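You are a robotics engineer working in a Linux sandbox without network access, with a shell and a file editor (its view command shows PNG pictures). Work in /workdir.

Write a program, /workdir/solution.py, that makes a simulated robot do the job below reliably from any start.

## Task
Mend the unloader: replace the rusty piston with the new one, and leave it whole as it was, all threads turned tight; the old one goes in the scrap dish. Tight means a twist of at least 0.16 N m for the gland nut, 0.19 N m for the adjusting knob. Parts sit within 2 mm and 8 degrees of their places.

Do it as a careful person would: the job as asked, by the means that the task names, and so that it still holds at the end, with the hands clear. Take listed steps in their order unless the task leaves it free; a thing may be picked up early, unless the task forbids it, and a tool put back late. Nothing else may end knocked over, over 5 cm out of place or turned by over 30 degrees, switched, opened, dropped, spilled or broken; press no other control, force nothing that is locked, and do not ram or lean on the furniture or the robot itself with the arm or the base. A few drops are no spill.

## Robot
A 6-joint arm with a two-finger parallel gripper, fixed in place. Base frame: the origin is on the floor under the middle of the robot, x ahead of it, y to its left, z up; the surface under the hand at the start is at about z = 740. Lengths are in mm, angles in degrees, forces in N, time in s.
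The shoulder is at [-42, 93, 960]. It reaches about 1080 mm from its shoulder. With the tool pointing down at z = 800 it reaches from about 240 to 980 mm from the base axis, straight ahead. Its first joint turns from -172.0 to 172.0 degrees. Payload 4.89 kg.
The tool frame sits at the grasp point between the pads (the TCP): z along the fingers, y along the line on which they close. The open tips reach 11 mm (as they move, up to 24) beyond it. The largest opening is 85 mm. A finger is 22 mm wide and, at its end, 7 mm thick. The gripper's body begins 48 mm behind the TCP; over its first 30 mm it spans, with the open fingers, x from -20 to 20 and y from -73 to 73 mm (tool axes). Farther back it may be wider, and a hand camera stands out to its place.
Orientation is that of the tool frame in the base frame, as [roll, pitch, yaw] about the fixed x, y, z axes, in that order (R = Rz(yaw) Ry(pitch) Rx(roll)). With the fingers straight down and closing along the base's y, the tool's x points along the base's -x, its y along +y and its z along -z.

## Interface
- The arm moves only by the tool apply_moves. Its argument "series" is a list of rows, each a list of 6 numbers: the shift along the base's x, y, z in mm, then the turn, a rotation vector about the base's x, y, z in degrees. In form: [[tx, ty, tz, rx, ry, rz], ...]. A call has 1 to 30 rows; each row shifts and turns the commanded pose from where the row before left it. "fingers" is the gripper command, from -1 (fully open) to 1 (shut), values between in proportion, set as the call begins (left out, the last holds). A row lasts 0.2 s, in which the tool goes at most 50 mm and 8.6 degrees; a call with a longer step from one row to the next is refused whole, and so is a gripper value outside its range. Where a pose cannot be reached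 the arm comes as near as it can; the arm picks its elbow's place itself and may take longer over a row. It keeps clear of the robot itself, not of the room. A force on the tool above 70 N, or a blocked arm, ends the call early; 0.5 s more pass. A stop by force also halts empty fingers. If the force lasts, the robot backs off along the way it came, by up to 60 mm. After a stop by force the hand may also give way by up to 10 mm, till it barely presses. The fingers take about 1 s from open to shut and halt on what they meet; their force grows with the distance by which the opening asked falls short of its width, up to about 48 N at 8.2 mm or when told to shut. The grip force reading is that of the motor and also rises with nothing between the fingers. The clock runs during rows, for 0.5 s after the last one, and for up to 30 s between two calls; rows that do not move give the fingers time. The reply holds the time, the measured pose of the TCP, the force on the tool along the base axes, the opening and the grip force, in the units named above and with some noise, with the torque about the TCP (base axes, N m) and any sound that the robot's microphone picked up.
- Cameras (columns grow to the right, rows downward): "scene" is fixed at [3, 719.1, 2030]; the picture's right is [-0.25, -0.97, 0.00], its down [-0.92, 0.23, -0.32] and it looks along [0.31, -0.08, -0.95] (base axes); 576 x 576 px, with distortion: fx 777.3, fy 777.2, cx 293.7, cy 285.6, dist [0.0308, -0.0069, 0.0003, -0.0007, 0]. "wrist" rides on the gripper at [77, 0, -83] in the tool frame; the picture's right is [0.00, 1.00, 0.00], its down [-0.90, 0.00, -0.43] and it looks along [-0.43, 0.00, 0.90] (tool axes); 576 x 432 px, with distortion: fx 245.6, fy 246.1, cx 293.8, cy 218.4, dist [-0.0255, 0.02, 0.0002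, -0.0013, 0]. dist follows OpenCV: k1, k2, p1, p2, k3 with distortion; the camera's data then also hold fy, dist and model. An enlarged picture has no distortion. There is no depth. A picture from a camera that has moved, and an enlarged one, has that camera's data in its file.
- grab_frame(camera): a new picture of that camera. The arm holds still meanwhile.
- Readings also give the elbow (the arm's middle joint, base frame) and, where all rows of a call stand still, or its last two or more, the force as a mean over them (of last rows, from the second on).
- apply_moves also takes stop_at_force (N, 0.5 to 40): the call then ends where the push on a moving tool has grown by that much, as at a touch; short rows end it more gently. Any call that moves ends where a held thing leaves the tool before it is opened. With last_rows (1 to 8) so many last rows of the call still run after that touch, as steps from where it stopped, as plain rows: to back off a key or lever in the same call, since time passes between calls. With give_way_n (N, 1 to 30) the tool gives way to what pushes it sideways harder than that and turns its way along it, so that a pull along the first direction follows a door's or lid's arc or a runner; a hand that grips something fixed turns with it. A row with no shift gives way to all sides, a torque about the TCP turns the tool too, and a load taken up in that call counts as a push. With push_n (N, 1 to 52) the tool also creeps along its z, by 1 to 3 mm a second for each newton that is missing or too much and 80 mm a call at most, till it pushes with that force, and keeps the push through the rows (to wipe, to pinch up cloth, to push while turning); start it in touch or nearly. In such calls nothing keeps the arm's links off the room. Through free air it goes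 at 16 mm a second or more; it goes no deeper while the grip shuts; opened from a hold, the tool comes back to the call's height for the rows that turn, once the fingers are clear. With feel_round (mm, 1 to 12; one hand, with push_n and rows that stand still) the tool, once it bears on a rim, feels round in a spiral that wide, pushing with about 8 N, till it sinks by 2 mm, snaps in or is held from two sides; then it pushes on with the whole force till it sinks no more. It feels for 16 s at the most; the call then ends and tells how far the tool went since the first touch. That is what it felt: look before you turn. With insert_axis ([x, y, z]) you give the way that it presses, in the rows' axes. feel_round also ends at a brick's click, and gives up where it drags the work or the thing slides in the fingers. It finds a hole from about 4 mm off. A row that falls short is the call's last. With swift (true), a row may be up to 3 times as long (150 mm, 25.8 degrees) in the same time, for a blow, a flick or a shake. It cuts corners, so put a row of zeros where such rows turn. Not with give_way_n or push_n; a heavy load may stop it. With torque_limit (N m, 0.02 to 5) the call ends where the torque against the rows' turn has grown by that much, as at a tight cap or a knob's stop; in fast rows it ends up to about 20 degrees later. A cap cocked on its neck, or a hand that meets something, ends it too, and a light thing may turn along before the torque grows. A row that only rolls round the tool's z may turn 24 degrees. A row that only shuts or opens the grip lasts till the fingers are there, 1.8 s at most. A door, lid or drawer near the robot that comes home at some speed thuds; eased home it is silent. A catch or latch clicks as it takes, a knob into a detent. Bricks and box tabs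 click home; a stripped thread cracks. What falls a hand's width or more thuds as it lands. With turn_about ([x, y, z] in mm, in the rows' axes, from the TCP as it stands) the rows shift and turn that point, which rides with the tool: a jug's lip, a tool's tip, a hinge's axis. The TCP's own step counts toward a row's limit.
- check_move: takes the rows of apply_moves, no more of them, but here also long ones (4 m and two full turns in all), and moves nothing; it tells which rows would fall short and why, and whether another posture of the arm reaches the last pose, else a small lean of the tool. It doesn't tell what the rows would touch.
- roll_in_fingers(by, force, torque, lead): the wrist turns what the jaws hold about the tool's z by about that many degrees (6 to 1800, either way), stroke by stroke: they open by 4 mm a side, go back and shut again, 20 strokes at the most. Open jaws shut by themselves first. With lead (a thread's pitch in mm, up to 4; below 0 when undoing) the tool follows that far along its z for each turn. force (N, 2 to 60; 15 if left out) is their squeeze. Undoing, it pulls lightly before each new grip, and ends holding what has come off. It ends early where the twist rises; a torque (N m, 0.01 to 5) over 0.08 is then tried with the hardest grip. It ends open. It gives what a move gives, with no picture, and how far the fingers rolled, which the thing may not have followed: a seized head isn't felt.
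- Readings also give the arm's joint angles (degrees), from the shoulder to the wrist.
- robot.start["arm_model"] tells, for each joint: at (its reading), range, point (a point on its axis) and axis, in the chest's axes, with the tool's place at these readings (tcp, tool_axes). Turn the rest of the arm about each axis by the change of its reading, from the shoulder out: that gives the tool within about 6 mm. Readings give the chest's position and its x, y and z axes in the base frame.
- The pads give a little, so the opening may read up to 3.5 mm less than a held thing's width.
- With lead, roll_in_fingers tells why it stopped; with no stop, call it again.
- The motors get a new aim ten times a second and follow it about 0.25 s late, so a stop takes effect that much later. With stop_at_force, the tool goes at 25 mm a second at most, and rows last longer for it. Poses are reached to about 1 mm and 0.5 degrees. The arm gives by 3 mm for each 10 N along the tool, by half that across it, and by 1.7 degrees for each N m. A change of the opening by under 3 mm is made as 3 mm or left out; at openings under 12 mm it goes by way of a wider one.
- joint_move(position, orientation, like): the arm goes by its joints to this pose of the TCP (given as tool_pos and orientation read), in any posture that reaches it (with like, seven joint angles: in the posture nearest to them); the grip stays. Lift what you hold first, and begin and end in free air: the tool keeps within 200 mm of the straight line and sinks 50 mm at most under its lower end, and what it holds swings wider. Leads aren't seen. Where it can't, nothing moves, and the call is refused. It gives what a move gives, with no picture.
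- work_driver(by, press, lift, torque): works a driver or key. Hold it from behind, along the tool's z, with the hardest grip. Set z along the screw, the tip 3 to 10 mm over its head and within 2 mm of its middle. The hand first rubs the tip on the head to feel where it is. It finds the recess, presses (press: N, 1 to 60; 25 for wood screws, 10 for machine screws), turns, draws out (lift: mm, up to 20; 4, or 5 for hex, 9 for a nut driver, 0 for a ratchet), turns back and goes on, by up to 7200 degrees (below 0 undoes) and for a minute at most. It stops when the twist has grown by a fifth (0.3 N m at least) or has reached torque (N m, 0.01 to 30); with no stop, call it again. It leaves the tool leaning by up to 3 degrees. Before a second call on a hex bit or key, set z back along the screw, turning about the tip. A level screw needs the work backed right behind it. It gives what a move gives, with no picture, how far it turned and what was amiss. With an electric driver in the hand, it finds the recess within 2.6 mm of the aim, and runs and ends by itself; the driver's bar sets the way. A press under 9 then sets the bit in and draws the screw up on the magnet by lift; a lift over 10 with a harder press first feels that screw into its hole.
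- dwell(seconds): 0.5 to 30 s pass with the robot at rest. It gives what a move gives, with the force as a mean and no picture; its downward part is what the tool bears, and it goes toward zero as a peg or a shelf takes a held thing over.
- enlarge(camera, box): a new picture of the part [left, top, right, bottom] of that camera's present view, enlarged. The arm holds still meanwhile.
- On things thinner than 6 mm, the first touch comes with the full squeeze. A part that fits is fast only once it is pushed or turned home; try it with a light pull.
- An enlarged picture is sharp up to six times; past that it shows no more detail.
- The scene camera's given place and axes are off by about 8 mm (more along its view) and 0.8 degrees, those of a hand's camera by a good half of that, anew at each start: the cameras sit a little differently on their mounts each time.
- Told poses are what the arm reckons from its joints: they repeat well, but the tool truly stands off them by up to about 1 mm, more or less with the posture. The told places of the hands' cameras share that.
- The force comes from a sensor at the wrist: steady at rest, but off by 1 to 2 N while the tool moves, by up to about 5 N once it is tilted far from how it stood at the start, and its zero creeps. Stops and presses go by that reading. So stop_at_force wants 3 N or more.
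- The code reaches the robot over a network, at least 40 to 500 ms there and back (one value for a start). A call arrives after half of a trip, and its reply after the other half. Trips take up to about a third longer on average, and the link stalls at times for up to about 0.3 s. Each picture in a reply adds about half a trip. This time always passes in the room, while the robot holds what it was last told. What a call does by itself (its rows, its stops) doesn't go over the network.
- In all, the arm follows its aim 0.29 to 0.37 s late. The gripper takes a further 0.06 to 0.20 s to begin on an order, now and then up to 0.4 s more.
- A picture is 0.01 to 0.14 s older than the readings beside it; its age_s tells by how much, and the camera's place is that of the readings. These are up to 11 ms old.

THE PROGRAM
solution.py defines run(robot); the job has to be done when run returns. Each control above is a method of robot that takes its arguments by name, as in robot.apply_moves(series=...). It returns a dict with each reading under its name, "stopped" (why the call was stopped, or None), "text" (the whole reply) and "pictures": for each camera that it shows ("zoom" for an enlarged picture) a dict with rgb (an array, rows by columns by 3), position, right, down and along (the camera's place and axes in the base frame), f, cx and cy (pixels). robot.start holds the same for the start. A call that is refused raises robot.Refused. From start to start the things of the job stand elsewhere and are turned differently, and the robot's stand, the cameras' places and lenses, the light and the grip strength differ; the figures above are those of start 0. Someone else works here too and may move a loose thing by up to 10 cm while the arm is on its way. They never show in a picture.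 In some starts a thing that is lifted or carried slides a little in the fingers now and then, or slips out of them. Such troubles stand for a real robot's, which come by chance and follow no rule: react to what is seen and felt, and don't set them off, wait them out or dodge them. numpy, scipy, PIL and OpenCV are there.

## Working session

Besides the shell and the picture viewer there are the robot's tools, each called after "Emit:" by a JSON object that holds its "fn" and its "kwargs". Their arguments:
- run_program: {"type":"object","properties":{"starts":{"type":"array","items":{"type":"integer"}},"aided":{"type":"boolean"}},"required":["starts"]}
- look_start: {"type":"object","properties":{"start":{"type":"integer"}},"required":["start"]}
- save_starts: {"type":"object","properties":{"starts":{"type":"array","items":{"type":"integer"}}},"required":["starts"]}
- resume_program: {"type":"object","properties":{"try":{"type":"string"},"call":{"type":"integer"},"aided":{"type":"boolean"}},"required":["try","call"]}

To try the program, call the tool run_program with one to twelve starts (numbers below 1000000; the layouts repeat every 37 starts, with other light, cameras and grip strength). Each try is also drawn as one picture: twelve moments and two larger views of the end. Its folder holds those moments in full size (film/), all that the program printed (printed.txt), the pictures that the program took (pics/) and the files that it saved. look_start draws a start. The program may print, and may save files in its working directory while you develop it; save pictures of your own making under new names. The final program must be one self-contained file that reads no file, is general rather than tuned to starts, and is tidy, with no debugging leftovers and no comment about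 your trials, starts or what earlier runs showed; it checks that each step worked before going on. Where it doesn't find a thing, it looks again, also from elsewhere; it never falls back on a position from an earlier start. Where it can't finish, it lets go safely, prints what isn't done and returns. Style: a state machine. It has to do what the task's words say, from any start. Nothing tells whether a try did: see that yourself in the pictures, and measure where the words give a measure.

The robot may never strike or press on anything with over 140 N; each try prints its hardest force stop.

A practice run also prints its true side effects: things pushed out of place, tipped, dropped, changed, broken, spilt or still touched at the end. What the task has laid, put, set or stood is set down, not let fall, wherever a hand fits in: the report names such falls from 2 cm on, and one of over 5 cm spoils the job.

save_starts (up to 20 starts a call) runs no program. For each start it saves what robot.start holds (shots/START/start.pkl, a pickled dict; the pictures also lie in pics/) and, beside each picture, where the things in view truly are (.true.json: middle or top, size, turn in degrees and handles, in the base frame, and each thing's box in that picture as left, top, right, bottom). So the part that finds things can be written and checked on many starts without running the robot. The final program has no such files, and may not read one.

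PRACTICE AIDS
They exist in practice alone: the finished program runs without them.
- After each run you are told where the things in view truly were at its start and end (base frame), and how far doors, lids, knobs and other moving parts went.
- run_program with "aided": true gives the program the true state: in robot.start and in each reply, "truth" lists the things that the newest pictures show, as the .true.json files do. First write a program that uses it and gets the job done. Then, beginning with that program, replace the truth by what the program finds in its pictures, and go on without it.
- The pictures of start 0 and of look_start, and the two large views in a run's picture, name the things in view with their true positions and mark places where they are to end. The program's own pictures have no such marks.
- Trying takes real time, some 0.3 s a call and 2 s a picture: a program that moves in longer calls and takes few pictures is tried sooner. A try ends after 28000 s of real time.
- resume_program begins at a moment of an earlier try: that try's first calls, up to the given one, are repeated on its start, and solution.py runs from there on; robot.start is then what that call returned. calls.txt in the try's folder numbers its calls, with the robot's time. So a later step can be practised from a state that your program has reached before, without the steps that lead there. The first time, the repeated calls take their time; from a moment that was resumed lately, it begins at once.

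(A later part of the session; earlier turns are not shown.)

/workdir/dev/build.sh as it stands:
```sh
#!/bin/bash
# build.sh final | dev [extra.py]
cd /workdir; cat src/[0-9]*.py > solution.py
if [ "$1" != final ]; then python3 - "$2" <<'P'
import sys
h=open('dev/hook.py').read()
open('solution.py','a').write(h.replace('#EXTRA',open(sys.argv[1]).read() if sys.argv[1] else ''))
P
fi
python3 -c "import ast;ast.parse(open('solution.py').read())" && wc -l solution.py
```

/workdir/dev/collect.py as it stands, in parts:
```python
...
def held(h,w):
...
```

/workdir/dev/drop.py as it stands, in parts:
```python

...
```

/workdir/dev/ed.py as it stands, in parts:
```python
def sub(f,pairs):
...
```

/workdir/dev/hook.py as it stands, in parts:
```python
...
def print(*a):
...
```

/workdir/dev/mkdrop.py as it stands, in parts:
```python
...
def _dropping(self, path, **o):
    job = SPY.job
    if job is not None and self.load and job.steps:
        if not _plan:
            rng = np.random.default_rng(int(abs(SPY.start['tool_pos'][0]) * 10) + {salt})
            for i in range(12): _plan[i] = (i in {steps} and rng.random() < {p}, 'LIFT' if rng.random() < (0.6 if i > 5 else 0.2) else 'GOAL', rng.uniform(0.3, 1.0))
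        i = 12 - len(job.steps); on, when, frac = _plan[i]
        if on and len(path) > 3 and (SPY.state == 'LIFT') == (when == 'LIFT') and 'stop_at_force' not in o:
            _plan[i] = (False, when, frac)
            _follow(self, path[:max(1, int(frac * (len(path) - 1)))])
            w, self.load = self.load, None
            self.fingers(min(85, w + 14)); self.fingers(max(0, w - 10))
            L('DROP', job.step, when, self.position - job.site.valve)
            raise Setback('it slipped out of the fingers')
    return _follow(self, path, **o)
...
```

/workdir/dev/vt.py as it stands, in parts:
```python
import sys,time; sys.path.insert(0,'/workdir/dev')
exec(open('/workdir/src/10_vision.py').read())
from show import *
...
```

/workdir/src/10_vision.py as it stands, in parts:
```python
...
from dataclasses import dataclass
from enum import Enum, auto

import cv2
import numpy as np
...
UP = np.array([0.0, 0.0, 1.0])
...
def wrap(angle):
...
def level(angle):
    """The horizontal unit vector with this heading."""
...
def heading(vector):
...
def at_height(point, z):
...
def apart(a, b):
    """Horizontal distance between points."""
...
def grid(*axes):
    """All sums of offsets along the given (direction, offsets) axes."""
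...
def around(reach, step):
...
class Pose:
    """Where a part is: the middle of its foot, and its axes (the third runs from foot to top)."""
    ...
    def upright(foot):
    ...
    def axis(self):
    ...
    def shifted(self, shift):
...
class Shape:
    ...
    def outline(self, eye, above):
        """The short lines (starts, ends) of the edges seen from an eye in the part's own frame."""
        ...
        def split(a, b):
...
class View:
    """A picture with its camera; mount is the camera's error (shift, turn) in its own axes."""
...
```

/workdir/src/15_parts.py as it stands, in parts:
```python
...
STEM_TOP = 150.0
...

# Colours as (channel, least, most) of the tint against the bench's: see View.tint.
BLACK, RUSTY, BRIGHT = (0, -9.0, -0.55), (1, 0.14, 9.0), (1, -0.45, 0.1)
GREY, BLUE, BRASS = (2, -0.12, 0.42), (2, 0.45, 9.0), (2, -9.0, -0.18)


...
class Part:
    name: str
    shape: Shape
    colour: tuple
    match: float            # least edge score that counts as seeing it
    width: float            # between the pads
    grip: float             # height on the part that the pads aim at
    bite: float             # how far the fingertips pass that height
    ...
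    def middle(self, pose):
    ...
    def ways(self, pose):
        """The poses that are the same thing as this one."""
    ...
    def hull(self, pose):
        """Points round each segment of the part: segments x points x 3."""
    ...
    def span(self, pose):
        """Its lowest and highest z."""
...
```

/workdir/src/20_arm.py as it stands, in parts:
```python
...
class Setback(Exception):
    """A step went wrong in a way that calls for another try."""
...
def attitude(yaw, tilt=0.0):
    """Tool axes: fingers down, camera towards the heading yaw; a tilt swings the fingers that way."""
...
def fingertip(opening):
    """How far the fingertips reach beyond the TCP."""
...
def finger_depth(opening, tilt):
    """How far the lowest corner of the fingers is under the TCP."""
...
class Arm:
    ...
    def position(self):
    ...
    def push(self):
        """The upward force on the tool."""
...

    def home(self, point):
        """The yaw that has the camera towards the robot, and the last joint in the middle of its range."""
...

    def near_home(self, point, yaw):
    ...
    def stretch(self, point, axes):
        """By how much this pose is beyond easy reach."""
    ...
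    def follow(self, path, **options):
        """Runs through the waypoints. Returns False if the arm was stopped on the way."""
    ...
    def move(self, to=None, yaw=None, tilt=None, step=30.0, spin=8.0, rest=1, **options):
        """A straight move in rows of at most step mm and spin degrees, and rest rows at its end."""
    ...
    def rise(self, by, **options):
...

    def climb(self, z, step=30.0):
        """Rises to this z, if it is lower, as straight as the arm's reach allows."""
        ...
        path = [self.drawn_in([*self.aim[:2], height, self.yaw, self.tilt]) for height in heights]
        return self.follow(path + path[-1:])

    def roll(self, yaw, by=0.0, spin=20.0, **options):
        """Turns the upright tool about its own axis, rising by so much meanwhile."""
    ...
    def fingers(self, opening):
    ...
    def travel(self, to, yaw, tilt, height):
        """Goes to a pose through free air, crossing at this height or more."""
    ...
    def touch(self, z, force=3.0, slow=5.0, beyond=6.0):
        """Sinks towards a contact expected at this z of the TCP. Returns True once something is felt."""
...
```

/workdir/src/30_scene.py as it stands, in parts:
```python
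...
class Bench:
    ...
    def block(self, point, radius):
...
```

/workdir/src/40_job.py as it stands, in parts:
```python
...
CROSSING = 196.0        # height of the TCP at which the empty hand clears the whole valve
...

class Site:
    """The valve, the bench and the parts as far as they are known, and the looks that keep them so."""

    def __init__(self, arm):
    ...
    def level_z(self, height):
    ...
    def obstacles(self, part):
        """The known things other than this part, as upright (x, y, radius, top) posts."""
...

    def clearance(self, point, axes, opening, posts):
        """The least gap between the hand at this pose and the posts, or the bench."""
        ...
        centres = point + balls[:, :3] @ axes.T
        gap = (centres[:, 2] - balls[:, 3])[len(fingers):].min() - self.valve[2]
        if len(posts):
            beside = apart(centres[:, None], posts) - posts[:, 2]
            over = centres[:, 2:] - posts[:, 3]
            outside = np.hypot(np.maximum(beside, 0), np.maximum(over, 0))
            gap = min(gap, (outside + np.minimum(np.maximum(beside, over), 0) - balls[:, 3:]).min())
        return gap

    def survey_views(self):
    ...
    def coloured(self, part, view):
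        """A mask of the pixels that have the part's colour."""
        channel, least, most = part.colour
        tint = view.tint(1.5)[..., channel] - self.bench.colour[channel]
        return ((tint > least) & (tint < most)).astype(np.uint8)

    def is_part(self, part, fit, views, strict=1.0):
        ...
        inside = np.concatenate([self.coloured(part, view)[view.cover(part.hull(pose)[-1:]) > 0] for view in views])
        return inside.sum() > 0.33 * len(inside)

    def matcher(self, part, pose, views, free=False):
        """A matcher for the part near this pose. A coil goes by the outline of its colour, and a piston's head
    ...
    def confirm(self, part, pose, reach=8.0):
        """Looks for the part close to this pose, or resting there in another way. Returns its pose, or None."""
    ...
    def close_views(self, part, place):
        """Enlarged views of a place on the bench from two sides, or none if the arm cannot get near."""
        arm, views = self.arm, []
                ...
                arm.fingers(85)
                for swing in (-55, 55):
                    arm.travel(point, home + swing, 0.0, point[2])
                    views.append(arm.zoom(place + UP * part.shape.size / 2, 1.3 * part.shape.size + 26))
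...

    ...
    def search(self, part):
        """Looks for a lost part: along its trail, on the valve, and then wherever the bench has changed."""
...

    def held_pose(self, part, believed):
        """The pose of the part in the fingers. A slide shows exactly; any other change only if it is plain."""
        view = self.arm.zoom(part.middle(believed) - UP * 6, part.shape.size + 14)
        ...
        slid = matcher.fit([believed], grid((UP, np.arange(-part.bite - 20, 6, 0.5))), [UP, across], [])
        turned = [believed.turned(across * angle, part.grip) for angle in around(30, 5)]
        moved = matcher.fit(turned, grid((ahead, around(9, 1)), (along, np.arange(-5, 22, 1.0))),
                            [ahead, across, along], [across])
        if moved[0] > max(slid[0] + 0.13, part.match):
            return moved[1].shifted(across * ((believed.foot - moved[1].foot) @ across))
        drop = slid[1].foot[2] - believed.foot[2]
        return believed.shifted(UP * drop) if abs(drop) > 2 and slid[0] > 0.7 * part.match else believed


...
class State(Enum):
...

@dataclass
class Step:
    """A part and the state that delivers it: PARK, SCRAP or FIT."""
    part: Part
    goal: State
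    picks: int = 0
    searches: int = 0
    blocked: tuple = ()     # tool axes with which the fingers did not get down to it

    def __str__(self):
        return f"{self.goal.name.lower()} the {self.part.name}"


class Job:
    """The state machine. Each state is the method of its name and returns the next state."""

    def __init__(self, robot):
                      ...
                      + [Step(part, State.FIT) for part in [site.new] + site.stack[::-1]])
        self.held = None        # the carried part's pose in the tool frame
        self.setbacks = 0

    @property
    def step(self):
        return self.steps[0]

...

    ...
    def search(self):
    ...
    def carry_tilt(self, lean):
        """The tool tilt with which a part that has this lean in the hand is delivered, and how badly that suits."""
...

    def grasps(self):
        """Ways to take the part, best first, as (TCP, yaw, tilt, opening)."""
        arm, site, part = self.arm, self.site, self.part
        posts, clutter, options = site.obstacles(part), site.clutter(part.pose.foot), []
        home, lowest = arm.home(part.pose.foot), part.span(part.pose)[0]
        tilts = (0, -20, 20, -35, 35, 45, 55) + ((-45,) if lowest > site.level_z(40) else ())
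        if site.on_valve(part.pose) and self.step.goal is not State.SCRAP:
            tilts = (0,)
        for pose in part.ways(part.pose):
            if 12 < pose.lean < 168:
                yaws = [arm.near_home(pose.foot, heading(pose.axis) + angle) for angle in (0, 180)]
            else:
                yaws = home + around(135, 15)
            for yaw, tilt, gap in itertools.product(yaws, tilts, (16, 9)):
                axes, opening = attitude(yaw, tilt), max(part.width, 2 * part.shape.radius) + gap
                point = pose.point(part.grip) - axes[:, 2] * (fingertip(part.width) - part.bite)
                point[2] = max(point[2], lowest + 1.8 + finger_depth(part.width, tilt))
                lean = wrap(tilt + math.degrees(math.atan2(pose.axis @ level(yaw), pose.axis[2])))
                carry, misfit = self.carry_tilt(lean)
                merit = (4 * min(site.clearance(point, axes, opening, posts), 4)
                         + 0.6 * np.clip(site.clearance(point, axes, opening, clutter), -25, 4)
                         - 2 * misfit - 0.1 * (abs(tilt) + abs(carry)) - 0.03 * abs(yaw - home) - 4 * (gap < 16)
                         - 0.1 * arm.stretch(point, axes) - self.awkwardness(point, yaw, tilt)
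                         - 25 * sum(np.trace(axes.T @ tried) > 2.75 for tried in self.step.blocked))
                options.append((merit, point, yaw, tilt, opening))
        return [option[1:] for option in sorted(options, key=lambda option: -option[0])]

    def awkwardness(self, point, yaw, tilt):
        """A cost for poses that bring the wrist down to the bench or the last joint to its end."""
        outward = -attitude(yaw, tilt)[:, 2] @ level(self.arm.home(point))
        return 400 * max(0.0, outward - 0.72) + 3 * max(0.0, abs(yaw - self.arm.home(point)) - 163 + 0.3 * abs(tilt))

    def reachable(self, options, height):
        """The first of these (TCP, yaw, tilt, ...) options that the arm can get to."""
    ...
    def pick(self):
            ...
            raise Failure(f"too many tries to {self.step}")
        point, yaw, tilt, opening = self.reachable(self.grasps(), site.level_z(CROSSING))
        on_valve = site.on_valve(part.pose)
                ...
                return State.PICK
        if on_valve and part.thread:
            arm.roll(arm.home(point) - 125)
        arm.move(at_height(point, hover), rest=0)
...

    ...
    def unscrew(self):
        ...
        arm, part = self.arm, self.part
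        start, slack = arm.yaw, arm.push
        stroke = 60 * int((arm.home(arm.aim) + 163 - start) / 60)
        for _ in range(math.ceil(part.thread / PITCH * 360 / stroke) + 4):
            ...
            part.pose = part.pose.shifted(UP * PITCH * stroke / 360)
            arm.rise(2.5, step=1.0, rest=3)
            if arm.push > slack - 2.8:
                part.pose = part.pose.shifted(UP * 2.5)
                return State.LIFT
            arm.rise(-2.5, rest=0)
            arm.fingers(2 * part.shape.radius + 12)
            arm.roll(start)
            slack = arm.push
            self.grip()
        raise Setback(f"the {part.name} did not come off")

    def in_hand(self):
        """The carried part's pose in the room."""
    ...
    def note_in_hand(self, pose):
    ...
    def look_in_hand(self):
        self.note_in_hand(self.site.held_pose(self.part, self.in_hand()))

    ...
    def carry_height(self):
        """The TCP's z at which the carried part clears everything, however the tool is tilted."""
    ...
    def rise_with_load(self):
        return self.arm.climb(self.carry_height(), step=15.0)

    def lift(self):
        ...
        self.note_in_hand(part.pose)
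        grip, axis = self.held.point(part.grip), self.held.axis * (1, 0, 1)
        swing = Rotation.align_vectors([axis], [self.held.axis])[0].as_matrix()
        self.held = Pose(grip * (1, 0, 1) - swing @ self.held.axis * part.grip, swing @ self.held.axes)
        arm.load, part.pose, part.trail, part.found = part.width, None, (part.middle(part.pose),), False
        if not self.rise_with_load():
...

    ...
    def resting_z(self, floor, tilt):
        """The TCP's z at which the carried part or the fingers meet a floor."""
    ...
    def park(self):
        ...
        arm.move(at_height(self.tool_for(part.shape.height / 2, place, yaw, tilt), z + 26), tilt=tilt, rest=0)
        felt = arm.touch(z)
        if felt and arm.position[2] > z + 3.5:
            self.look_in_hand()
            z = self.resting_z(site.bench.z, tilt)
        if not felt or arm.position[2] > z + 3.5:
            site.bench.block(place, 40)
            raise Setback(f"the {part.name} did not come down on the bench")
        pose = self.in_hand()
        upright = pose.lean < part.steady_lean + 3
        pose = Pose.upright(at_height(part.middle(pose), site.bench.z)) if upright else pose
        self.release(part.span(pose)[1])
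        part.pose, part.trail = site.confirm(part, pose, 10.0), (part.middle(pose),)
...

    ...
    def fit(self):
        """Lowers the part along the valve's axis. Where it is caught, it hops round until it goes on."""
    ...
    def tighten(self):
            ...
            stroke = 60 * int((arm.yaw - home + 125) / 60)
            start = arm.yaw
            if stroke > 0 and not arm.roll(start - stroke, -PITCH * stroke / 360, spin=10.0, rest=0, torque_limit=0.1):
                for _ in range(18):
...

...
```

```bash
cd /workdir && cat dev/ed.py && cat > /tmp/e.py <<'E'
exec(open('dev/ed.py').read())
sub('src/20_arm.py',[
('''    def climb(self, z, step=30.0):''','''    def climb(self, z, step=30.0, **options):'''),
('''        return self.follow(path + path[-1:])''','''        return self.follow(path + path[-1:], **options)'''),
])
sub('src/15_parts.py',[
('''# Colours as (channel, least, most) of the tint against the bench's: see View.tint.
BLACK, RUSTY, BRIGHT = (0, -9.0, -0.55), (1, 0.14, 9.0), (1, -0.45, 0.1)
GREY, BLUE, BRASS = (2, -0.12, 0.42), (2, 0.45, 9.0), (2, -9.0, -0.18)
''','''
@dataclass
class Colour:
    """A range of one channel of View.tint against the bench's, and the least share of a part that shows it."""
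    channel: int
    least: float = -math.inf
    most: float = math.inf
    share: float = 0.33


BLACK, RUSTY, BRIGHT = Colour(0, most=-0.55), Colour(1, least=0.14), Colour(1, -0.45, 0.1)
GREY, BLUE, BRASS = Colour(2, -0.12, 0.42), Colour(2, least=0.45), Colour(2, most=-0.18, share=0.08)
'''),
('    colour: tuple\n','    colour: Colour\n'),
])
sub('src/40_job.py',[
('''        channel, least, most = part.colour
        tint = view.tint(1.5)[..., channel] - self.bench.colour[channel]
        return ((tint > least) & (tint < most)).astype(np.uint8)''',
'''        tint = (view.tint(1.5) - self.bench.colour)[..., part.colour.channel]
        return ((tint > part.colour.least) & (tint < part.colour.most)).astype(np.uint8)'''),
('inside.sum() > 0.33 * len(inside)','inside.sum() > part.colour.share * len(inside)'),
('''    def clearance(self, point, axes, opening, posts):''','''    def clearance(self, point, axes, opening, posts):'''),
('''        gap = (centres[:, 2] - balls[:, 3])[len(fingers):].min() - self.valve[2]
        if len(posts):
            beside = apart(centres[:, None], posts) - posts[:, 2]
            over = centres[:, 2:] - posts[:, 3]
            outside = np.hypot(np.maximum(beside, 0), np.maximum(over, 0))
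            gap = min(gap, (outside + np.minimum(np.maximum(beside, over), 0) - balls[:, 3:]).min())
        return gap
''','''        over_bench = (centres[:, 2] - balls[:, 3])[len(fingers):] - self.valve[2]
        return min(over_bench.min(), (distance_to_posts(centres, posts) - balls[:, 3]).min())
'''),
('''class Site:
''','''def distance_to_posts(points, posts):
    """Each point's distance from the nearest upright (x, y, radius, top) post; below zero inside one."""
    beside, over = apart(points[:, None], posts) - posts[:, 2], points[:, 2:] - posts[:, 3]
    outside = np.hypot(np.maximum(beside, 0), np.maximum(over, 0))
    return (outside + np.minimum(np.maximum(beside, over), 0)).min(axis=1, initial=math.inf)


class Site:
'''),
('''from two sides, or none''','''from three sides, or none'''),
('''                for swing in (-55, 55):
''','''                for swing in sorted((-95, 0, 95), reverse=arm.yaw > home):
'''),
('''    def held_pose(self, part, believed):
        """The pose of the part in the fingers. A slide shows exactly; any other change only if it is plain."""''',
'''    def held_pose(self, part, believed, pivot):
        """The pose of the part in the fingers, which hold it at the height pivot. A slide shows exactly;
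        any other change only if it is plain, which it never is in a coil's rough outline."""'''),
('''        turned = [believed.turned(across * angle, part.grip) for angle in around(30, 5)]
        moved = matcher.fit(turned, grid((ahead, around(9, 1)), (along, np.arange(-5, 22, 1.0))),
                            [ahead, across, along], [across])
        if moved[0] > max(slid[0] + 0.13, part.match):
            return moved[1].shifted(across * ((believed.foot - moved[1].foot) @ across))
''','''        if not part.shape.coil:
            turned = [believed.turned(across * angle, pivot) for angle in around(30, 5)]
            shifts = grid((ahead, around(9, 1)), (along, np.arange(-5, 22, 1.0)))
            score, moved = matcher.fit(turned, shifts, [ahead, across, along], [across])
            if score > max(slid[0] + 0.13, part.match):
                return moved.shifted(across * ((believed.foot - moved.foot) @ across))
'''),
('''class Job:
''','''class Grasp(NamedTuple):
    point: np.ndarray       # the TCP
    yaw: float
    tilt: float
    opening: float          # of the fingers on their way down
    height: float           # on the part, where the pads take it
    hover: float            # the TCP's z from which the part is looked at first


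class Job:
'''),
('''        self.held = None        # the carried part's pose in the tool frame
''','''        self.grasp = None
        self.held = None        # the carried part's pose in the tool frame
'''),
('''self.site.held_pose(self.part, self.in_hand()))''','''self.site.held_pose(self.part, self.in_hand(), self.grasp.height))'''),
('''        return self.arm.climb(self.carry_height(), step=15.0)''','''        return self.arm.climb(self.carry_height(), step=5.0, stop_at_force=20)'''),
('''        grip, axis = self.held.point(part.grip), self.held.axis * (1, 0, 1)
        swing = Rotation.align_vectors([axis], [self.held.axis])[0].as_matrix()
        self.held = Pose(grip * (1, 0, 1) - swing @ self.held.axis * part.grip, swing @ self.held.axes)
''','''        between_pads, height = (1, 0, 1), self.grasp.height
        swing = Rotation.align_vectors([self.held.axis * between_pads], [self.held.axis])[0].as_matrix()
        self.held = Pose(self.held.point(height) * between_pads - swing @ self.held.axis * height, swing @ self.held.axes)
'''),
('''        start, slack = arm.yaw, arm.push
''','''        start = arm.yaw
'''),
('''            arm.rise(2.5, step=1.0, rest=3)
            if arm.push > slack - 2.8:
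                part.pose = part.pose.shifted(UP * 2.5)
                return State.LIFT
            arm.rise(-2.5, rest=0)
''','''            before = arm.aim
            if arm.rise(10.0, step=1.2, stop_at_force=5):
                part.pose = part.pose.shifted(UP * 10.0)
                return State.LIFT
            arm.move(before, rest=0)
'''),
('''            slack = arm.push
''',''),
('''        felt = arm.touch(z)
        if felt and arm.position[2] > z + 3.5:
            self.look_in_hand()
            z = self.resting_z(site.bench.z, tilt)
        if not felt or arm.position[2] > z + 3.5:
            site.bench.block(place, 40)
''','''        felt = arm.touch(z, beyond=25.0)
        if felt and arm.position[2] > z + 3.5:
            self.look_in_hand()
        early = max(0.0, arm.position[2] - self.resting_z(site.bench.z, tilt))
        self.note_in_hand(self.in_hand().shifted(-UP * early))
        if not felt or early > 8:
            site.bench.block(place, 40)
'''),
('''        pose = Pose.upright(at_height(part.middle(pose), site.bench.z)) if upright else pose
''','''        pose = Pose.upright(part.middle(pose)) if upright else pose
        pose = pose.shifted(UP * (site.bench.z - part.span(pose)[0]))
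'''),
])
s=open('src/40_job.py').read()
a=s.index('    def grasps(self):'); b=s.index('    def awkwardness(')
s=s[:a]+'''    def grasps(self):
        """The ways to take the part, best first."""
        arm, site, part = self.arm, self.site, self.part
        posts, clutter, options = site.obstacles(part), site.clutter(part.pose.foot), []
        home, (lowest, top) = arm.home(part.pose.foot), part.span(part.pose)
        on_valve, lying = site.on_valve(part.pose), 12 < part.pose.lean < 168
        top = max(top, site.level_z(STEM_TOP)) if on_valve else top
        bite = min(part.bite, part.width / 2 + 1) if lying else part.bite
        heights = part.grip - (np.arange(0, 46, 15) if lying and part is site.rusty else np.zeros(1))
        tilts = (0, -20, 20, -35, 35, 45, 55) + ((-45,) if lowest > site.level_z(40) else ())
        tilts = (0,) if on_valve and self.step.goal is not State.SCRAP else tilts
        for pose in part.ways(part.pose):
            yaws = [arm.near_home(pose.foot, heading(pose.axis) + angle) for angle in (0, 180)]
            for yaw, tilt, height, gap in itertools.product(yaws if lying else home + around(135, 15), tilts, heights, (16, 9)):
                axes, opening = attitude(yaw, tilt), max(part.width, 2 * part.shape.radius) + gap
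                point = pose.point(height) - axes[:, 2] * (fingertip(part.width) - bite)
                point[2] = max(point[2], lowest + 1.8 + finger_depth(part.width, tilt))
                hover = top + 16 + finger_depth(opening, tilt)
                sight = np.linspace(at_height(part.middle(pose), top), at_height(point, hover) + axes @ arm.camera[0], 12)
                lean = wrap(tilt + math.degrees(math.atan2(pose.axis @ level(yaw), pose.axis[2])))
                carry, misfit = self.carry_tilt(lean)
                merit = (4 * min(site.clearance(point, axes, opening, posts), 4)
                         + 0.6 * np.clip(site.clearance(point, axes, opening, clutter), -25, 4)
                         + 0.6 * np.clip(distance_to_posts(sight[3:], posts).min(), -10, 14)
                         - 2 * misfit - 0.1 * (abs(tilt) + abs(carry)) - 0.03 * abs(yaw - home) - 4 * (gap < 16)
                         - 0.03 * (part.grip - height) - 0.1 * arm.stretch(point, axes) - self.awkwardness(point, yaw, tilt)
                         - 25 * sum(np.trace(axes.T @ tried) > 2.75 for tried in self.step.blocked))
                options.append((merit, Grasp(point, yaw, tilt, opening, height, hover)))
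        return [grasp for _, grasp in sorted(options, key=lambda option: -option[0])]

'''+s[b:]
a=s.index('        point, yaw, tilt, opening = self.reachable(self.grasps()'); b=s.index('        if on_valve and part.thread:\n            arm.roll(')
s=s[:a]+'''        point, yaw, tilt, opening, height, hover = self.grasp = self.reachable(self.grasps(), site.level_z(CROSSING))
        on_valve = site.on_valve(part.pose)
        arm.fingers(opening)
        arm.travel(at_height(point, hover), yaw, tilt, site.level_z(CROSSING))
        seen = part.pose if on_valve and part.found else site.confirm(part, part.pose)
        if seen is None:
            self.step.blocked += (attitude(yaw, tilt),) * part.found
            raise Setback(f"the {part.name} is not where it was")
        if not on_valve:
            seen = max(part.ways(seen), key=lambda pose: pose.axis @ part.pose.axis)
            shift, aligned = seen.point(height) - part.pose.point(height), seen.axis @ part.pose.axis > 0.985
            point, part.pose = point + shift, seen
            if not aligned or np.linalg.norm(shift) > 10:
                return State.PICK
'''+s[b:]
s=s.replace("# tool axes with which the fingers did not get down to it","# tool axes with which it could not be seen or reached")
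open('src/40_job.py','w').write(s)
sub('src/10_vision.py',[('from enum import Enum, auto\n','from enum import Enum, auto\nfrom typing import NamedTuple\n')])
s=open('src/20_arm.py').read()
a=s.index('    @property\n    def push(self):'); b=s.index('    def home(self, point):')
open('src/20_arm.py','w').write(s[:a]+s[b:])
E
python3 /tmp/e.py && grep -n 'arm.push\|\.push\b' src/*.py; bash dev/build.sh final
```

```text
def sub(f,pairs):
    f='/workdir/'+f; s=open(f).read()
    for a,b in pairs:
        assert s.count(a)==1,(f,a,s.count(a))
        s=s.replace(a,b)
    open(f,'w').write(s)
1612 solution.py
```

```bash
cd /workdir && bash dev/build.sh dev
```

```text
1679 solution.py
```

Emit:
{"fn": "run_program", "kwargs": {"starts": [11,41,45,49,47,1,14,15], "aided": true}}

```text
start 11: the program ran to its end; ended at 950 s after 468 calls; force stops 0; side effects: none; picture: runs/022_start11/film.png
truly, at the start (base frame, mm): new piston middle [495.0, 645.0, 790.0], turned -90.0 degrees; adjusting knob middle [455.0, 780.0, 853.0], turned -90.0 degrees; scrap top [367.0, 586.0, 744.0], turned -104.0 degrees; spray bar middle [522.0, 245.0, 777.0], turned -90.0 degrees; broom leaflet middle [704.0, 245.0, 873.0], turned -90.0 degrees; quick coupler middle [389.0, 301.0, 775.0], turned -90.0 degrees; quick coupler middle [389.0, 347.0, 775.0], turned -90.0 degrees; jet strainer middle [341.0, 301.0, 756.0], turned -90.0 degrees; height spacer middle [389.0, 393.0, 764.0], turned -90.0 degrees; swivel castor middle [389.0, 436.0, 790.0], turned -90.0 degrees; jet strainer middle [341.0, 347.0, 756.0], turned -90.0 degrees; yellow nozzle middle [341.0, 393.0, 757.0], turned -90.0 degrees; green nozzle middle [341.0, 439.0, 757.0], turned -90.0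 degrees
truly, at the end (base frame, mm): adjusting knob middle [455.0, 780.0, 853.0], turned 167.0 degrees; rusty piston middle [368.0, 584.0, 750.0], turned -11.0 degrees; scrap top [367.0, 586.0, 744.0], turned -104.0 degrees; swivel castor middle [389.0, 436.0, 790.0], turned -90.0 degrees; green nozzle middle [341.0, 439.0, 757.0], turned -90.0 degrees; scrap dish middle [367.0, 586.0, 752.0], turned -104.0 degrees; yellow nozzle middle [341.0, 393.0, 757.0], turned -90.0 degrees; height spacer middle [389.0, 393.0, 764.0], turned -90.0 degrees; quick coupler middle [389.0, 347.0, 775.0], turned -90.0 degrees; jet strainer middle [341.0, 347.0, 756.0], turned -90.0 degrees; quick coupler middle [389.0, 301.0, 775.0], turned -90.0 degrees; jet strainer middle [341.0, 301.0, 756.0], turned -90.0 degrees; spray bar middle [522.0, 245.0, 777.0], turned -90.0 degrees
The unloader is mended.

start 41: the program ran to its end; ended at 987 s after 478 calls; force stops 0; side effects: none; picture: runs/022_start41/film.png
truly, at the start (base frame, mm): new piston middle [595.0, -595.0, 790.0], turned 180.0 degrees; adjusting knob middle [730.0, -555.0, 853.0], turned 180.0 degrees; scrap top [560.0, -472.0, 744.0], turned -2.0 degrees; quick coupler middle [251.0, -489.0, 775.0], turned 180.0 degrees; quick coupler middle [297.0, -489.0, 775.0], turned 180.0 degrees; swivel castor middle [386.0, -489.0, 790.0], turned 180.0 degrees; jet strainer middle [251.0, -441.0, 756.0], turned 180.0 degrees; jet strainer middle [297.0, -441.0, 756.0], turned 180.0 degrees; yellow nozzle middle [343.0, -441.0, 757.0], turned 180.0 degrees; height spacer middle [343.0, -489.0, 764.0], turned 180.0 degrees; green nozzle middle [389.0, -441.0, 757.0], turned 180.0 degrees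; spray bar middle [195.0, -622.0, 777.0], turned 180.0 degrees; scrap dish middle [560.0, -472.0, 752.0], turned -2.0 degrees; broom leaflet middle [195.0, -804.0, 873.0], turned 180.0 degrees
truly, at the end (base frame, mm): adjusting knob middle [730.0, -555.0, 853.0], turned -43.0 degrees; rusty piston middle [557.0, -471.0, 750.0], turned -89.0 degrees; scrap top [560.0, -472.0, 744.0], turned -2.0 degrees; swivel castor middle [386.0, -489.0, 790.0], turned 180.0 degrees; green nozzle middle [389.0, -441.0, 757.0], turned 180.0 degrees; scrap dish middle [560.0, -472.0, 752.0], turned -2.0 degrees; yellow nozzle middle [343.0, -441.0, 757.0], turned 180.0 degrees; height spacer middle [343.0, -489.0, 764.0], turned 180.0 degrees; quick coupler middle [297.0, -489.0, 775.0], turned 180.0 degrees; jet strainer middle [297.0, -441.0, 756.0], turned 180.0 degrees; quick coupler middle [251.0, -489.0, 775.0], turned 180.0 degrees; jet strainer middle [251.0, -441.0, 756.0], turned 180.0 degrees
The unloader is mended.

start 45: the program ran to its end; ended at 983 s after 476 calls; force stops 0; side effects: none; picture: runs/022_start45/film.png
truly, at the start (base frame, mm): new piston middle [595.0, -545.0, 790.0], turned 180.0 degrees; adjusting knob middle [730.0, -505.0, 853.0], turned 180.0 degrees; scrap top [534.0, -396.0, 744.0], turned -169.0 degrees; scrap dish middle [534.0, -396.0, 752.0], turned -169.0 degrees; green nozzle middle [389.0, -391.0, 757.0], turned -180.0 degrees; swivel castor middle [386.0, -439.0, 790.0], turned -180.0 degrees; yellow nozzle middle [343.0, -391.0, 757.0], turned -180.0 degrees
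truly, at the end (base frame, mm): adjusting knob middle [730.0, -505.0, 853.0], turned 74.0 degrees; rusty piston middle [531.0, -396.0, 750.0], turned -75.0 degrees; scrap top [534.0, -396.0, 744.0], turned -169.0 degrees; swivel castor middle [386.0, -439.0, 790.0], turned -180.0 degrees; scrap dish middle [534.0, -396.0, 752.0], turned -169.0 degrees; green nozzle middle [389.0, -391.0, 757.0], turned -180.0 degrees; yellow nozzle middle [343.0, -391.0, 757.0], turned -180.0 degrees; height spacer middle [343.0, -439.0, 764.0], turned -180.0 degrees; quick coupler middle [297.0, -439.0, 775.0], turned -180.0 degrees; jet strainer middle [297.0, -391.0, 756.0], turned 180.0 degrees; quick coupler middle [251.0, -439.0, 775.0], turned 180.0 degrees; jet strainer middle [251.0, -391.0, 756.0], turned 180.0 degrees
The unloader is mended.

start 49: the program ran to its end; ended at 954 s after 471 calls; force stops 0; side effects: none; picture: runs/022_start49/film.png
truly, at the start (base frame, mm): new piston middle [545.0, -545.0, 790.0], turned 180.0 degrees; adjusting knob middle [680.0, -505.0, 853.0], turned 180.0 degrees; scrap top [508.0, -367.0, 744.0], turned -78.0 degrees
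truly, at the end (base frame, mm): adjusting knob middle [680.0, -505.0, 853.0], turned 75.0 degrees; rusty piston middle [508.0, -365.0, 750.0], turned -165.0 degrees; scrap top [508.0, -367.0, 744.0], turned -78.0 degrees; scrap dish middle [508.0, -367.0, 752.0], turned -78.0 degrees; swivel castor middle [336.0, -439.0, 790.0], turned -180.0 degrees; green nozzle middle [339.0, -391.0, 757.0], turned -180.0 degrees; yellow nozzle middle [293.0, -391.0, 757.0], turned -180.0 degrees; height spacer middle [293.0, -439.0, 764.0], turned -180.0 degrees; quick coupler middle [247.0, -439.0, 775.0], turned -180.0 degrees; jet strainer middle [247.0, -391.0, 756.0], turned 180.0 degrees; quick coupler middle [201.0, -439.0, 775.0], turned 180.0 degrees
truly, parts that move: service kit box right front ear turns from 90 (shut) to 0 (open) degrees: -0 at the start, -0 to -0 on the way, -0 at the end; service kit box right side turns from 90 (shut) to 0 (open) degrees: 0 at the start, 0 to 0 on the way, 0 at the end; service kit box right back ear turns from 90 (shut) to 0 (open) degrees: 0 at the start, 0 to 0 on the way, 0 at the end
The unloader is mended.

start 47: the program ran to its end; ended at 1109 s after 506 calls; force stops 0; side effects: none; picture: runs/022_start47/film.png
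truly, at the start (base frame, mm): new piston middle [595.0, -545.0, 790.0], turned 180.0 degrees; adjusting knob middle [730.0, -505.0, 853.0], turned 180.0 degrees; scrap top [637.0, -356.0, 744.0], turned -166.0 degrees; swivel castor middle [386.0, -439.0, 790.0], turned -180.0 degrees; yellow nozzle middle [343.0, -391.0, 757.0], turned -180.0 degrees; quick coupler middle [297.0, -439.0, 775.0], turned -180.0 degrees; jet strainer middle [297.0, -391.0, 756.0], turned 180.0 degrees; quick coupler middle [251.0, -439.0, 775.0], turned 180.0 degrees; green nozzle middle [389.0, -391.0, 757.0], turned -180.0 degrees; jet strainer middle [251.0, -391.0, 756.0], turned 180.0 degrees; height spacer middle [343.0, -439.0, 764.0], turned -180.0 degrees; spray bar middle [195.0, -572.0, 777.0], turned -180.0 degrees
truly, at the end (base frame, mm): adjusting knob middle [730.0, -505.0, 853.0], turned 76.0 degrees; rusty piston middle [635.0, -356.0, 750.0], turned -72.0 degrees; scrap top [637.0, -356.0, 744.0], turned -166.0 degrees; scrap dish middle [637.0, -356.0, 752.0], turned -166.0 degrees; swivel castor middle [386.0, -439.0, 790.0], turned -180.0 degrees; green nozzle middle [389.0, -391.0, 757.0], turned -180.0 degrees; yellow nozzle middle [343.0, -391.0, 757.0], turned -180.0 degrees; height spacer middle [343.0, -439.0, 764.0], turned -180.0 degrees; quick coupler middle [297.0, -439.0, 775.0], turned -180.0 degrees
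truly, parts that move: service kit box right front ear turns from 90 (shut) to 0 (open) degrees: -0 at the start, -0 to -0 on the way, -0 at the end; service kit box right side turns from 90 (shut) to 0 (open) degrees: 0 at the start, 0 to 0 on the way, 0 at the end
The unloader is mended.

start 1: the program ran to its end; ended at 1020 s after 469 calls; force stops 0; side effects: none; picture: runs/022_start1/film.png
truly, at the start (base frame, mm): new piston middle [495.0, 545.0, 790.0], turned -90.0 degrees; adjusting knob middle [455.0, 680.0, 853.0], turned -90.0 degrees; scrap top [412.0, 498.0, 744.0], turned 101.0 degrees; swivel castor middle [389.0, 336.0, 790.0], turned -90.0 degrees; quick coupler middle [389.0, 247.0, 775.0], turned -90.0 degrees; quick coupler middle [389.0, 201.0, 775.0], turned -90.0 degrees; height spacer middle [389.0, 293.0, 764.0], turned -90.0 degrees; jet strainer middle [341.0, 247.0, 756.0], turned -90.0 degrees; yellow nozzle middle [341.0, 293.0, 757.0], turned -90.0 degrees; jet strainer middle [341.0, 201.0, 756.0], turned -90.0 degrees; spray bar middle [522.0, 145.0, 777.0], turned -90.0 degrees; green nozzle middle [341.0, 339.0, 757.0], turned -90.0 degrees; broom leaflet middle [704.0, 145.0, 873.0], turned -90.0 degrees; scrap dish middle [412.0, 498.0, 752.0], turned 101.0 degrees
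truly, at the end (base frame, mm): adjusting knob middle [455.0, 680.0, 853.0], turned 165.0 degrees; rusty piston middle [414.0, 497.0, 750.0], turned 15.0 degrees; scrap top [412.0, 498.0, 744.0], turned 101.0 degrees; swivel castor middle [389.0, 336.0, 790.0], turned -90.0 degrees; scrap dish middle [412.0, 498.0, 752.0], turned 101.0 degrees; green nozzle middle [341.0, 339.0, 757.0], turned -90.0 degrees; height spacer middle [389.0, 293.0, 764.0], turned -90.0 degrees; yellow nozzle middle [341.0, 293.0, 757.0], turned -90.0 degrees; valve leaflet middle [673.0, 600.0, 873.0], turned -82.0 degrees; quick coupler middle [389.0, 247.0, 775.0], turned -90.0 degrees; jet strainer middle [341.0, 247.0, 756.0], turned -90.0 degrees; quick coupler middle [389.0, 201.0, 775.0], turned -90.0 degrees; jet strainer middle [341.0, 201.0, 756.0], turned -90.0 degrees
truly, parts that move: service kit box right front ear turns from 90 (shut) to 0 (open) degrees: -0 at the start, -0 to -0 on the way, -0 at the end; service kit box right side turns from 90 (shut) to 0 (open) degrees: 0 at the start, 0 to 0 on the way, 0 at the end; service kit box right back ear turns from 90 (shut) to 0 (open) degrees: 0 at the start, 0 to 0 on the way, 0 at the end
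The unloader is mended.

start 14: the program ran to its end; ended at 1035 s after 476 calls; force stops 0; side effects: none; picture: runs/022_start14/film.png
truly, at the start (base frame, mm): new piston middle [595.0, -545.0, 790.0], turned 180.0 degrees; adjusting knob middle [730.0, -505.0, 853.0], turned 180.0 degrees; scrap top [578.0, -373.0, 744.0], turned -179.0 degrees; quick coupler middle [251.0, -439.0, 775.0], turned 180.0 degrees; spray bar middle [195.0, -572.0, 777.0], turned -180.0 degrees; jet strainer middle [251.0, -391.0, 756.0], turned 180.0 degrees; quick coupler middle [297.0, -439.0, 775.0], turned -180.0 degrees; jet strainer middle [297.0, -391.0, 756.0], turned 180.0 degrees; height spacer middle [343.0, -439.0, 764.0], turned -180.0 degrees; yellow nozzle middle [343.0, -391.0, 757.0], turned -180.0 degrees; swivel castor middle [386.0, -439.0, 790.0], turned -180.0 degrees; broom leaflet middle [195.0, -754.0, 873.0], turned 180.0 degrees; green nozzle middle [389.0, -391.0, 757.0], turned -180.0 degrees
truly, at the end (base frame, mm): adjusting knob middle [730.0, -505.0, 853.0], turned 77.0 degrees; rusty piston middle [575.0, -373.0, 750.0], turned -84.0 degrees; scrap top [578.0, -373.0, 744.0], turned -179.0 degrees; scrap dish middle [578.0, -373.0, 752.0], turned -179.0 degrees; swivel castor middle [386.0, -439.0, 790.0], turned -180.0 degrees; green nozzle middle [389.0, -391.0, 757.0], turned -180.0 degrees; yellow nozzle middle [343.0, -391.0, 757.0], turned -180.0 degrees; height spacer middle [343.0, -439.0, 764.0], turned -180.0 degrees; quick coupler middle [297.0, -439.0, 775.0], turned -180.0 degrees; jet strainer middle [297.0, -391.0, 756.0], turned 180.0 degrees; quick coupler middle [251.0, -439.0, 775.0],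 turned 180.0 degrees
truly, parts that move: service kit box right front ear turns from 90 (shut) to 0 (open) degrees: -0 at the start, -0 to -0 on the way, -0 at the end
The unloader is mended.

start 15: the program ran to its end; ended at 990 s after 520 calls; force stops 0; side effects: none; picture: runs/022_start15/film.png
truly, at the start (base frame, mm): new piston middle [595.0, -595.0, 790.0], turned 180.0 degrees; adjusting knob middle [730.0, -555.0, 853.0], turned 180.0 degrees; scrap top [639.0, -388.0, 744.0], turned 149.0 degrees; swivel castor middle [386.0, -489.0, 790.0], turned -180.0 degrees; green nozzle middle [389.0, -441.0, 757.0], turned -180.0 degrees; yellow nozzle middle [343.0, -441.0, 757.0], turned -180.0 degrees; height spacer middle [343.0, -489.0, 764.0], turned -180.0 degrees; jet strainer middle [297.0, -441.0, 756.0], turned 180.0 degrees; quick coupler middle [297.0, -489.0, 775.0], turned -180.0 degrees; scrap dish middle [639.0, -388.0, 752.0], turned 149.0 degrees; jet strainer middle [251.0, -441.0, 756.0], turned 180.0 degrees; quick coupler middle [251.0, -489.0, 775.0], turned 180.0 degrees
truly, at the end (base frame, mm): adjusting knob middle [730.0, -555.0, 853.0], turned 75.0 degrees; rusty piston middle [636.0, -387.0, 750.0], turned -117.0 degrees; scrap top [639.0, -388.0, 744.0], turned 149.0 degrees; scrap dish middle [639.0, -388.0, 752.0], turned 149.0 degrees; swivel castor middle [386.0, -489.0, 790.0], turned -180.0 degrees; green nozzle middle [389.0, -441.0, 757.0], turned -180.0 degrees; yellow nozzle middle [343.0, -441.0, 757.0], turned -180.0 degrees; height spacer middle [343.0, -489.0, 764.0], turned -180.0 degrees; jet strainer middle [297.0, -441.0, 756.0], turned 180.0 degrees; quick coupler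 middle [297.0, -489.0, 775.0], turned -180.0 degrees; jet strainer middle [251.0, -441.0, 756.0], turned 180.0 degrees; quick coupler middle [251.0, -489.0, 775.0], turned 180.0 degrees
truly, parts that move: service kit box right front ear turns from 90 (shut) to 0 (open) degrees: -0 at the start, -0 to -0 on the way, -0 at the end; service kit box right side turns from 90 (shut) to 0 (open) degrees: 0 at the start, 0 to 0 on the way, 0 at the end
The unloader is mended.
```

```bash
cd /workdir; cat > dev/sum.py <<'E'
import sys,re,glob
for f in sorted(glob.glob(f'/workdir/runs/{sys.argv[1]}_*/log.txt')):
    L=open(f).read().split('\n'); print('#',f.split('/')[-2])
    st=''
    for i,l in enumerate(L):
        if l.startswith('=='): st=l[3:].split(' n=')[0]
        if l.startswith('PRINT Setback') or l.startswith('DROP'): print('  ',re.sub(' +',' ',l)[:110])
        elif re.search('sound|crack|thud|click',l): print('   SOUND',st,'|',l.split('g=')[1][:100])
        elif l.startswith('HELD') and 'moved [0. 0. 0.]' not in l: print('  ',re.sub(' +',' ',l)[:130])
    # calls per FIT, final twists
    idx=[i for i,l in enumerate(L) if l.startswith('==')]+[len(L)]
    out=[]
    for a,b in zip(idx,idx[1:]):
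        if L[a].startswith('== FIT'): out.append(str(sum(l.startswith('  ') for l in L[a:b])))
        if L[a].startswith('== TIGHTEN'):
            T=[float(m.group(1)) for l in L[a:b] for m in [re.search(r' T=(\S+)',l)] if m]
            out.append(f'T{max(T):.2f}')
    print('   fit calls',' '.join(out))
E
python3 dev/sum.py 022
```

```text
# 022_start1
   fit calls 11 7 T0.27 11 11 11 7 T0.30
# 022_start11
   HELD 90 adjusting knob moved [ 1.7 -0.1 0.9] mid=[458.2 779.3 955.5] lean=1 err=[ 2.2 -0.7 1.5] tilt=0
   HELD 372 top washer moved [ 1.1 2.2 -1.7] mid=[457.8 780.3 915.1] lean=2 err=[ 1.8 1.3 -1.9] tilt=0
   fit calls 11 7 T0.27 11 11 11 7 T0.31
# 022_start14
   fit calls 11 7 T0.27 11 11 11 11 T0.30
# 022_start15
   HELD 90 adjusting knob moved [-0.5 -1.8 1.3] mid=[ 729.2 -557. 954.5] lean=0 err=[ 0.2 -1. 0.5] tilt=0
   HELD 318 lower washer moved [ 1.5 -2.2 -2.7] mid=[ 482.6 -625.1 913.9] lean=3 err=[ 0.6 -2.1 -2.1] tilt=0
   PRINT Setback in PICK: the valve spring is not where it was.
   HELD 415 top washer moved [ 1.6 -1.7 -2.2] mid=[ 518.2 -493.1 914.4] lean=2 err=[ 1.2 -1.1 -1.6] tilt=0
   fit calls 11 7 T0.25 19 11 11 7 T0.30
# 022_start41
   fit calls 11 7 T0.25 11 11 11 11 T0.32
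# 022_start45
   HELD 316 lower washer moved [ 1.4 -1.9 -2. ] mid=[ 507.3 -632.9 914.5] lean=2 err=[ 1.3 -0.9 -1.5] tilt=0
   fit calls 11 7 T0.27 11 11 11 11 T0.31
# 022_start47
   PRINT Setback in PICK: the gland nut is not where it was.
   fit calls 11 7 T0.25 11 11 11 8 T0.30
# 022_start49
   fit calls 11 7 T0.29 11 11 11 7 T0.30
```

```bash
cd /workdir && cat > /tmp/e.py <<'E'
exec(open('dev/ed.py').read())
sub('src/40_job.py',[
('''            if score > max(slid[0] + 0.13, part.match):
''','''            far = np.linalg.norm(part.hull(moved) - part.hull(believed), axis=-1).max() > 5
            if far and score > max(slid[0] + 0.13, part.match):
''')])
sub('dev/mkdrop.py',[("(0.6 if i > 5 else 0.2)","0.65"),("and 'stop_at_force' not in o","and ('stop_at_force' not in o or when == 'LIFT')"),("rng.uniform(0.3, 1.0)","rng.uniform(0.5, 1.0)")])
E
python3 /tmp/e.py; grep -n "far = " -B6 -A6 src/40_job.py
```

```text
258-        ahead, across, along = self.arm.axes.T
259-        slid = matcher.fit([believed], grid((UP, np.arange(-part.bite - 20, 6, 0.5))), [UP, across], [])
260-        if not part.shape.coil:
261-            turned = [believed.turned(across * angle, pivot) for angle in around(30, 5)]
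262-            shifts = grid((ahead, around(9, 1)), (along, np.arange(-5, 22, 1.0)))
263-            score, moved = matcher.fit(turned, shifts, [ahead, across, along], [across])
264:            far = np.linalg.norm(part.hull(moved) - part.hull(believed), axis=-1).max() > 5
265-            if far and score > max(slid[0] + 0.13, part.match):
266-                return moved.shifted(across * ((believed.foot - moved.foot) @ across))
267-        drop = slid[1].foot[2] - believed.foot[2]
268-        return believed.shifted(UP * drop) if abs(drop) > 2 and slid[0] > 0.7 * part.match else believed
269-
270-
```

```bash
cd /workdir && cat > /tmp/e.py <<'E'
exec(open('dev/ed.py').read())
sub('src/40_job.py',[
('''            far = np.linalg.norm(part.hull(moved) - part.hull(believed), axis=-1).max() > 5
''','''            far = max(np.linalg.norm(moved.point(end) - believed.point(end)) for end in (0, part.shape.height)) > 4.5
''')])
E
python3 /tmp/e.py; python3 dev/mkdrop.py 3 0.5; bash dev/build.sh dev dev/drop.py
```

```text
1699 solution.py
```

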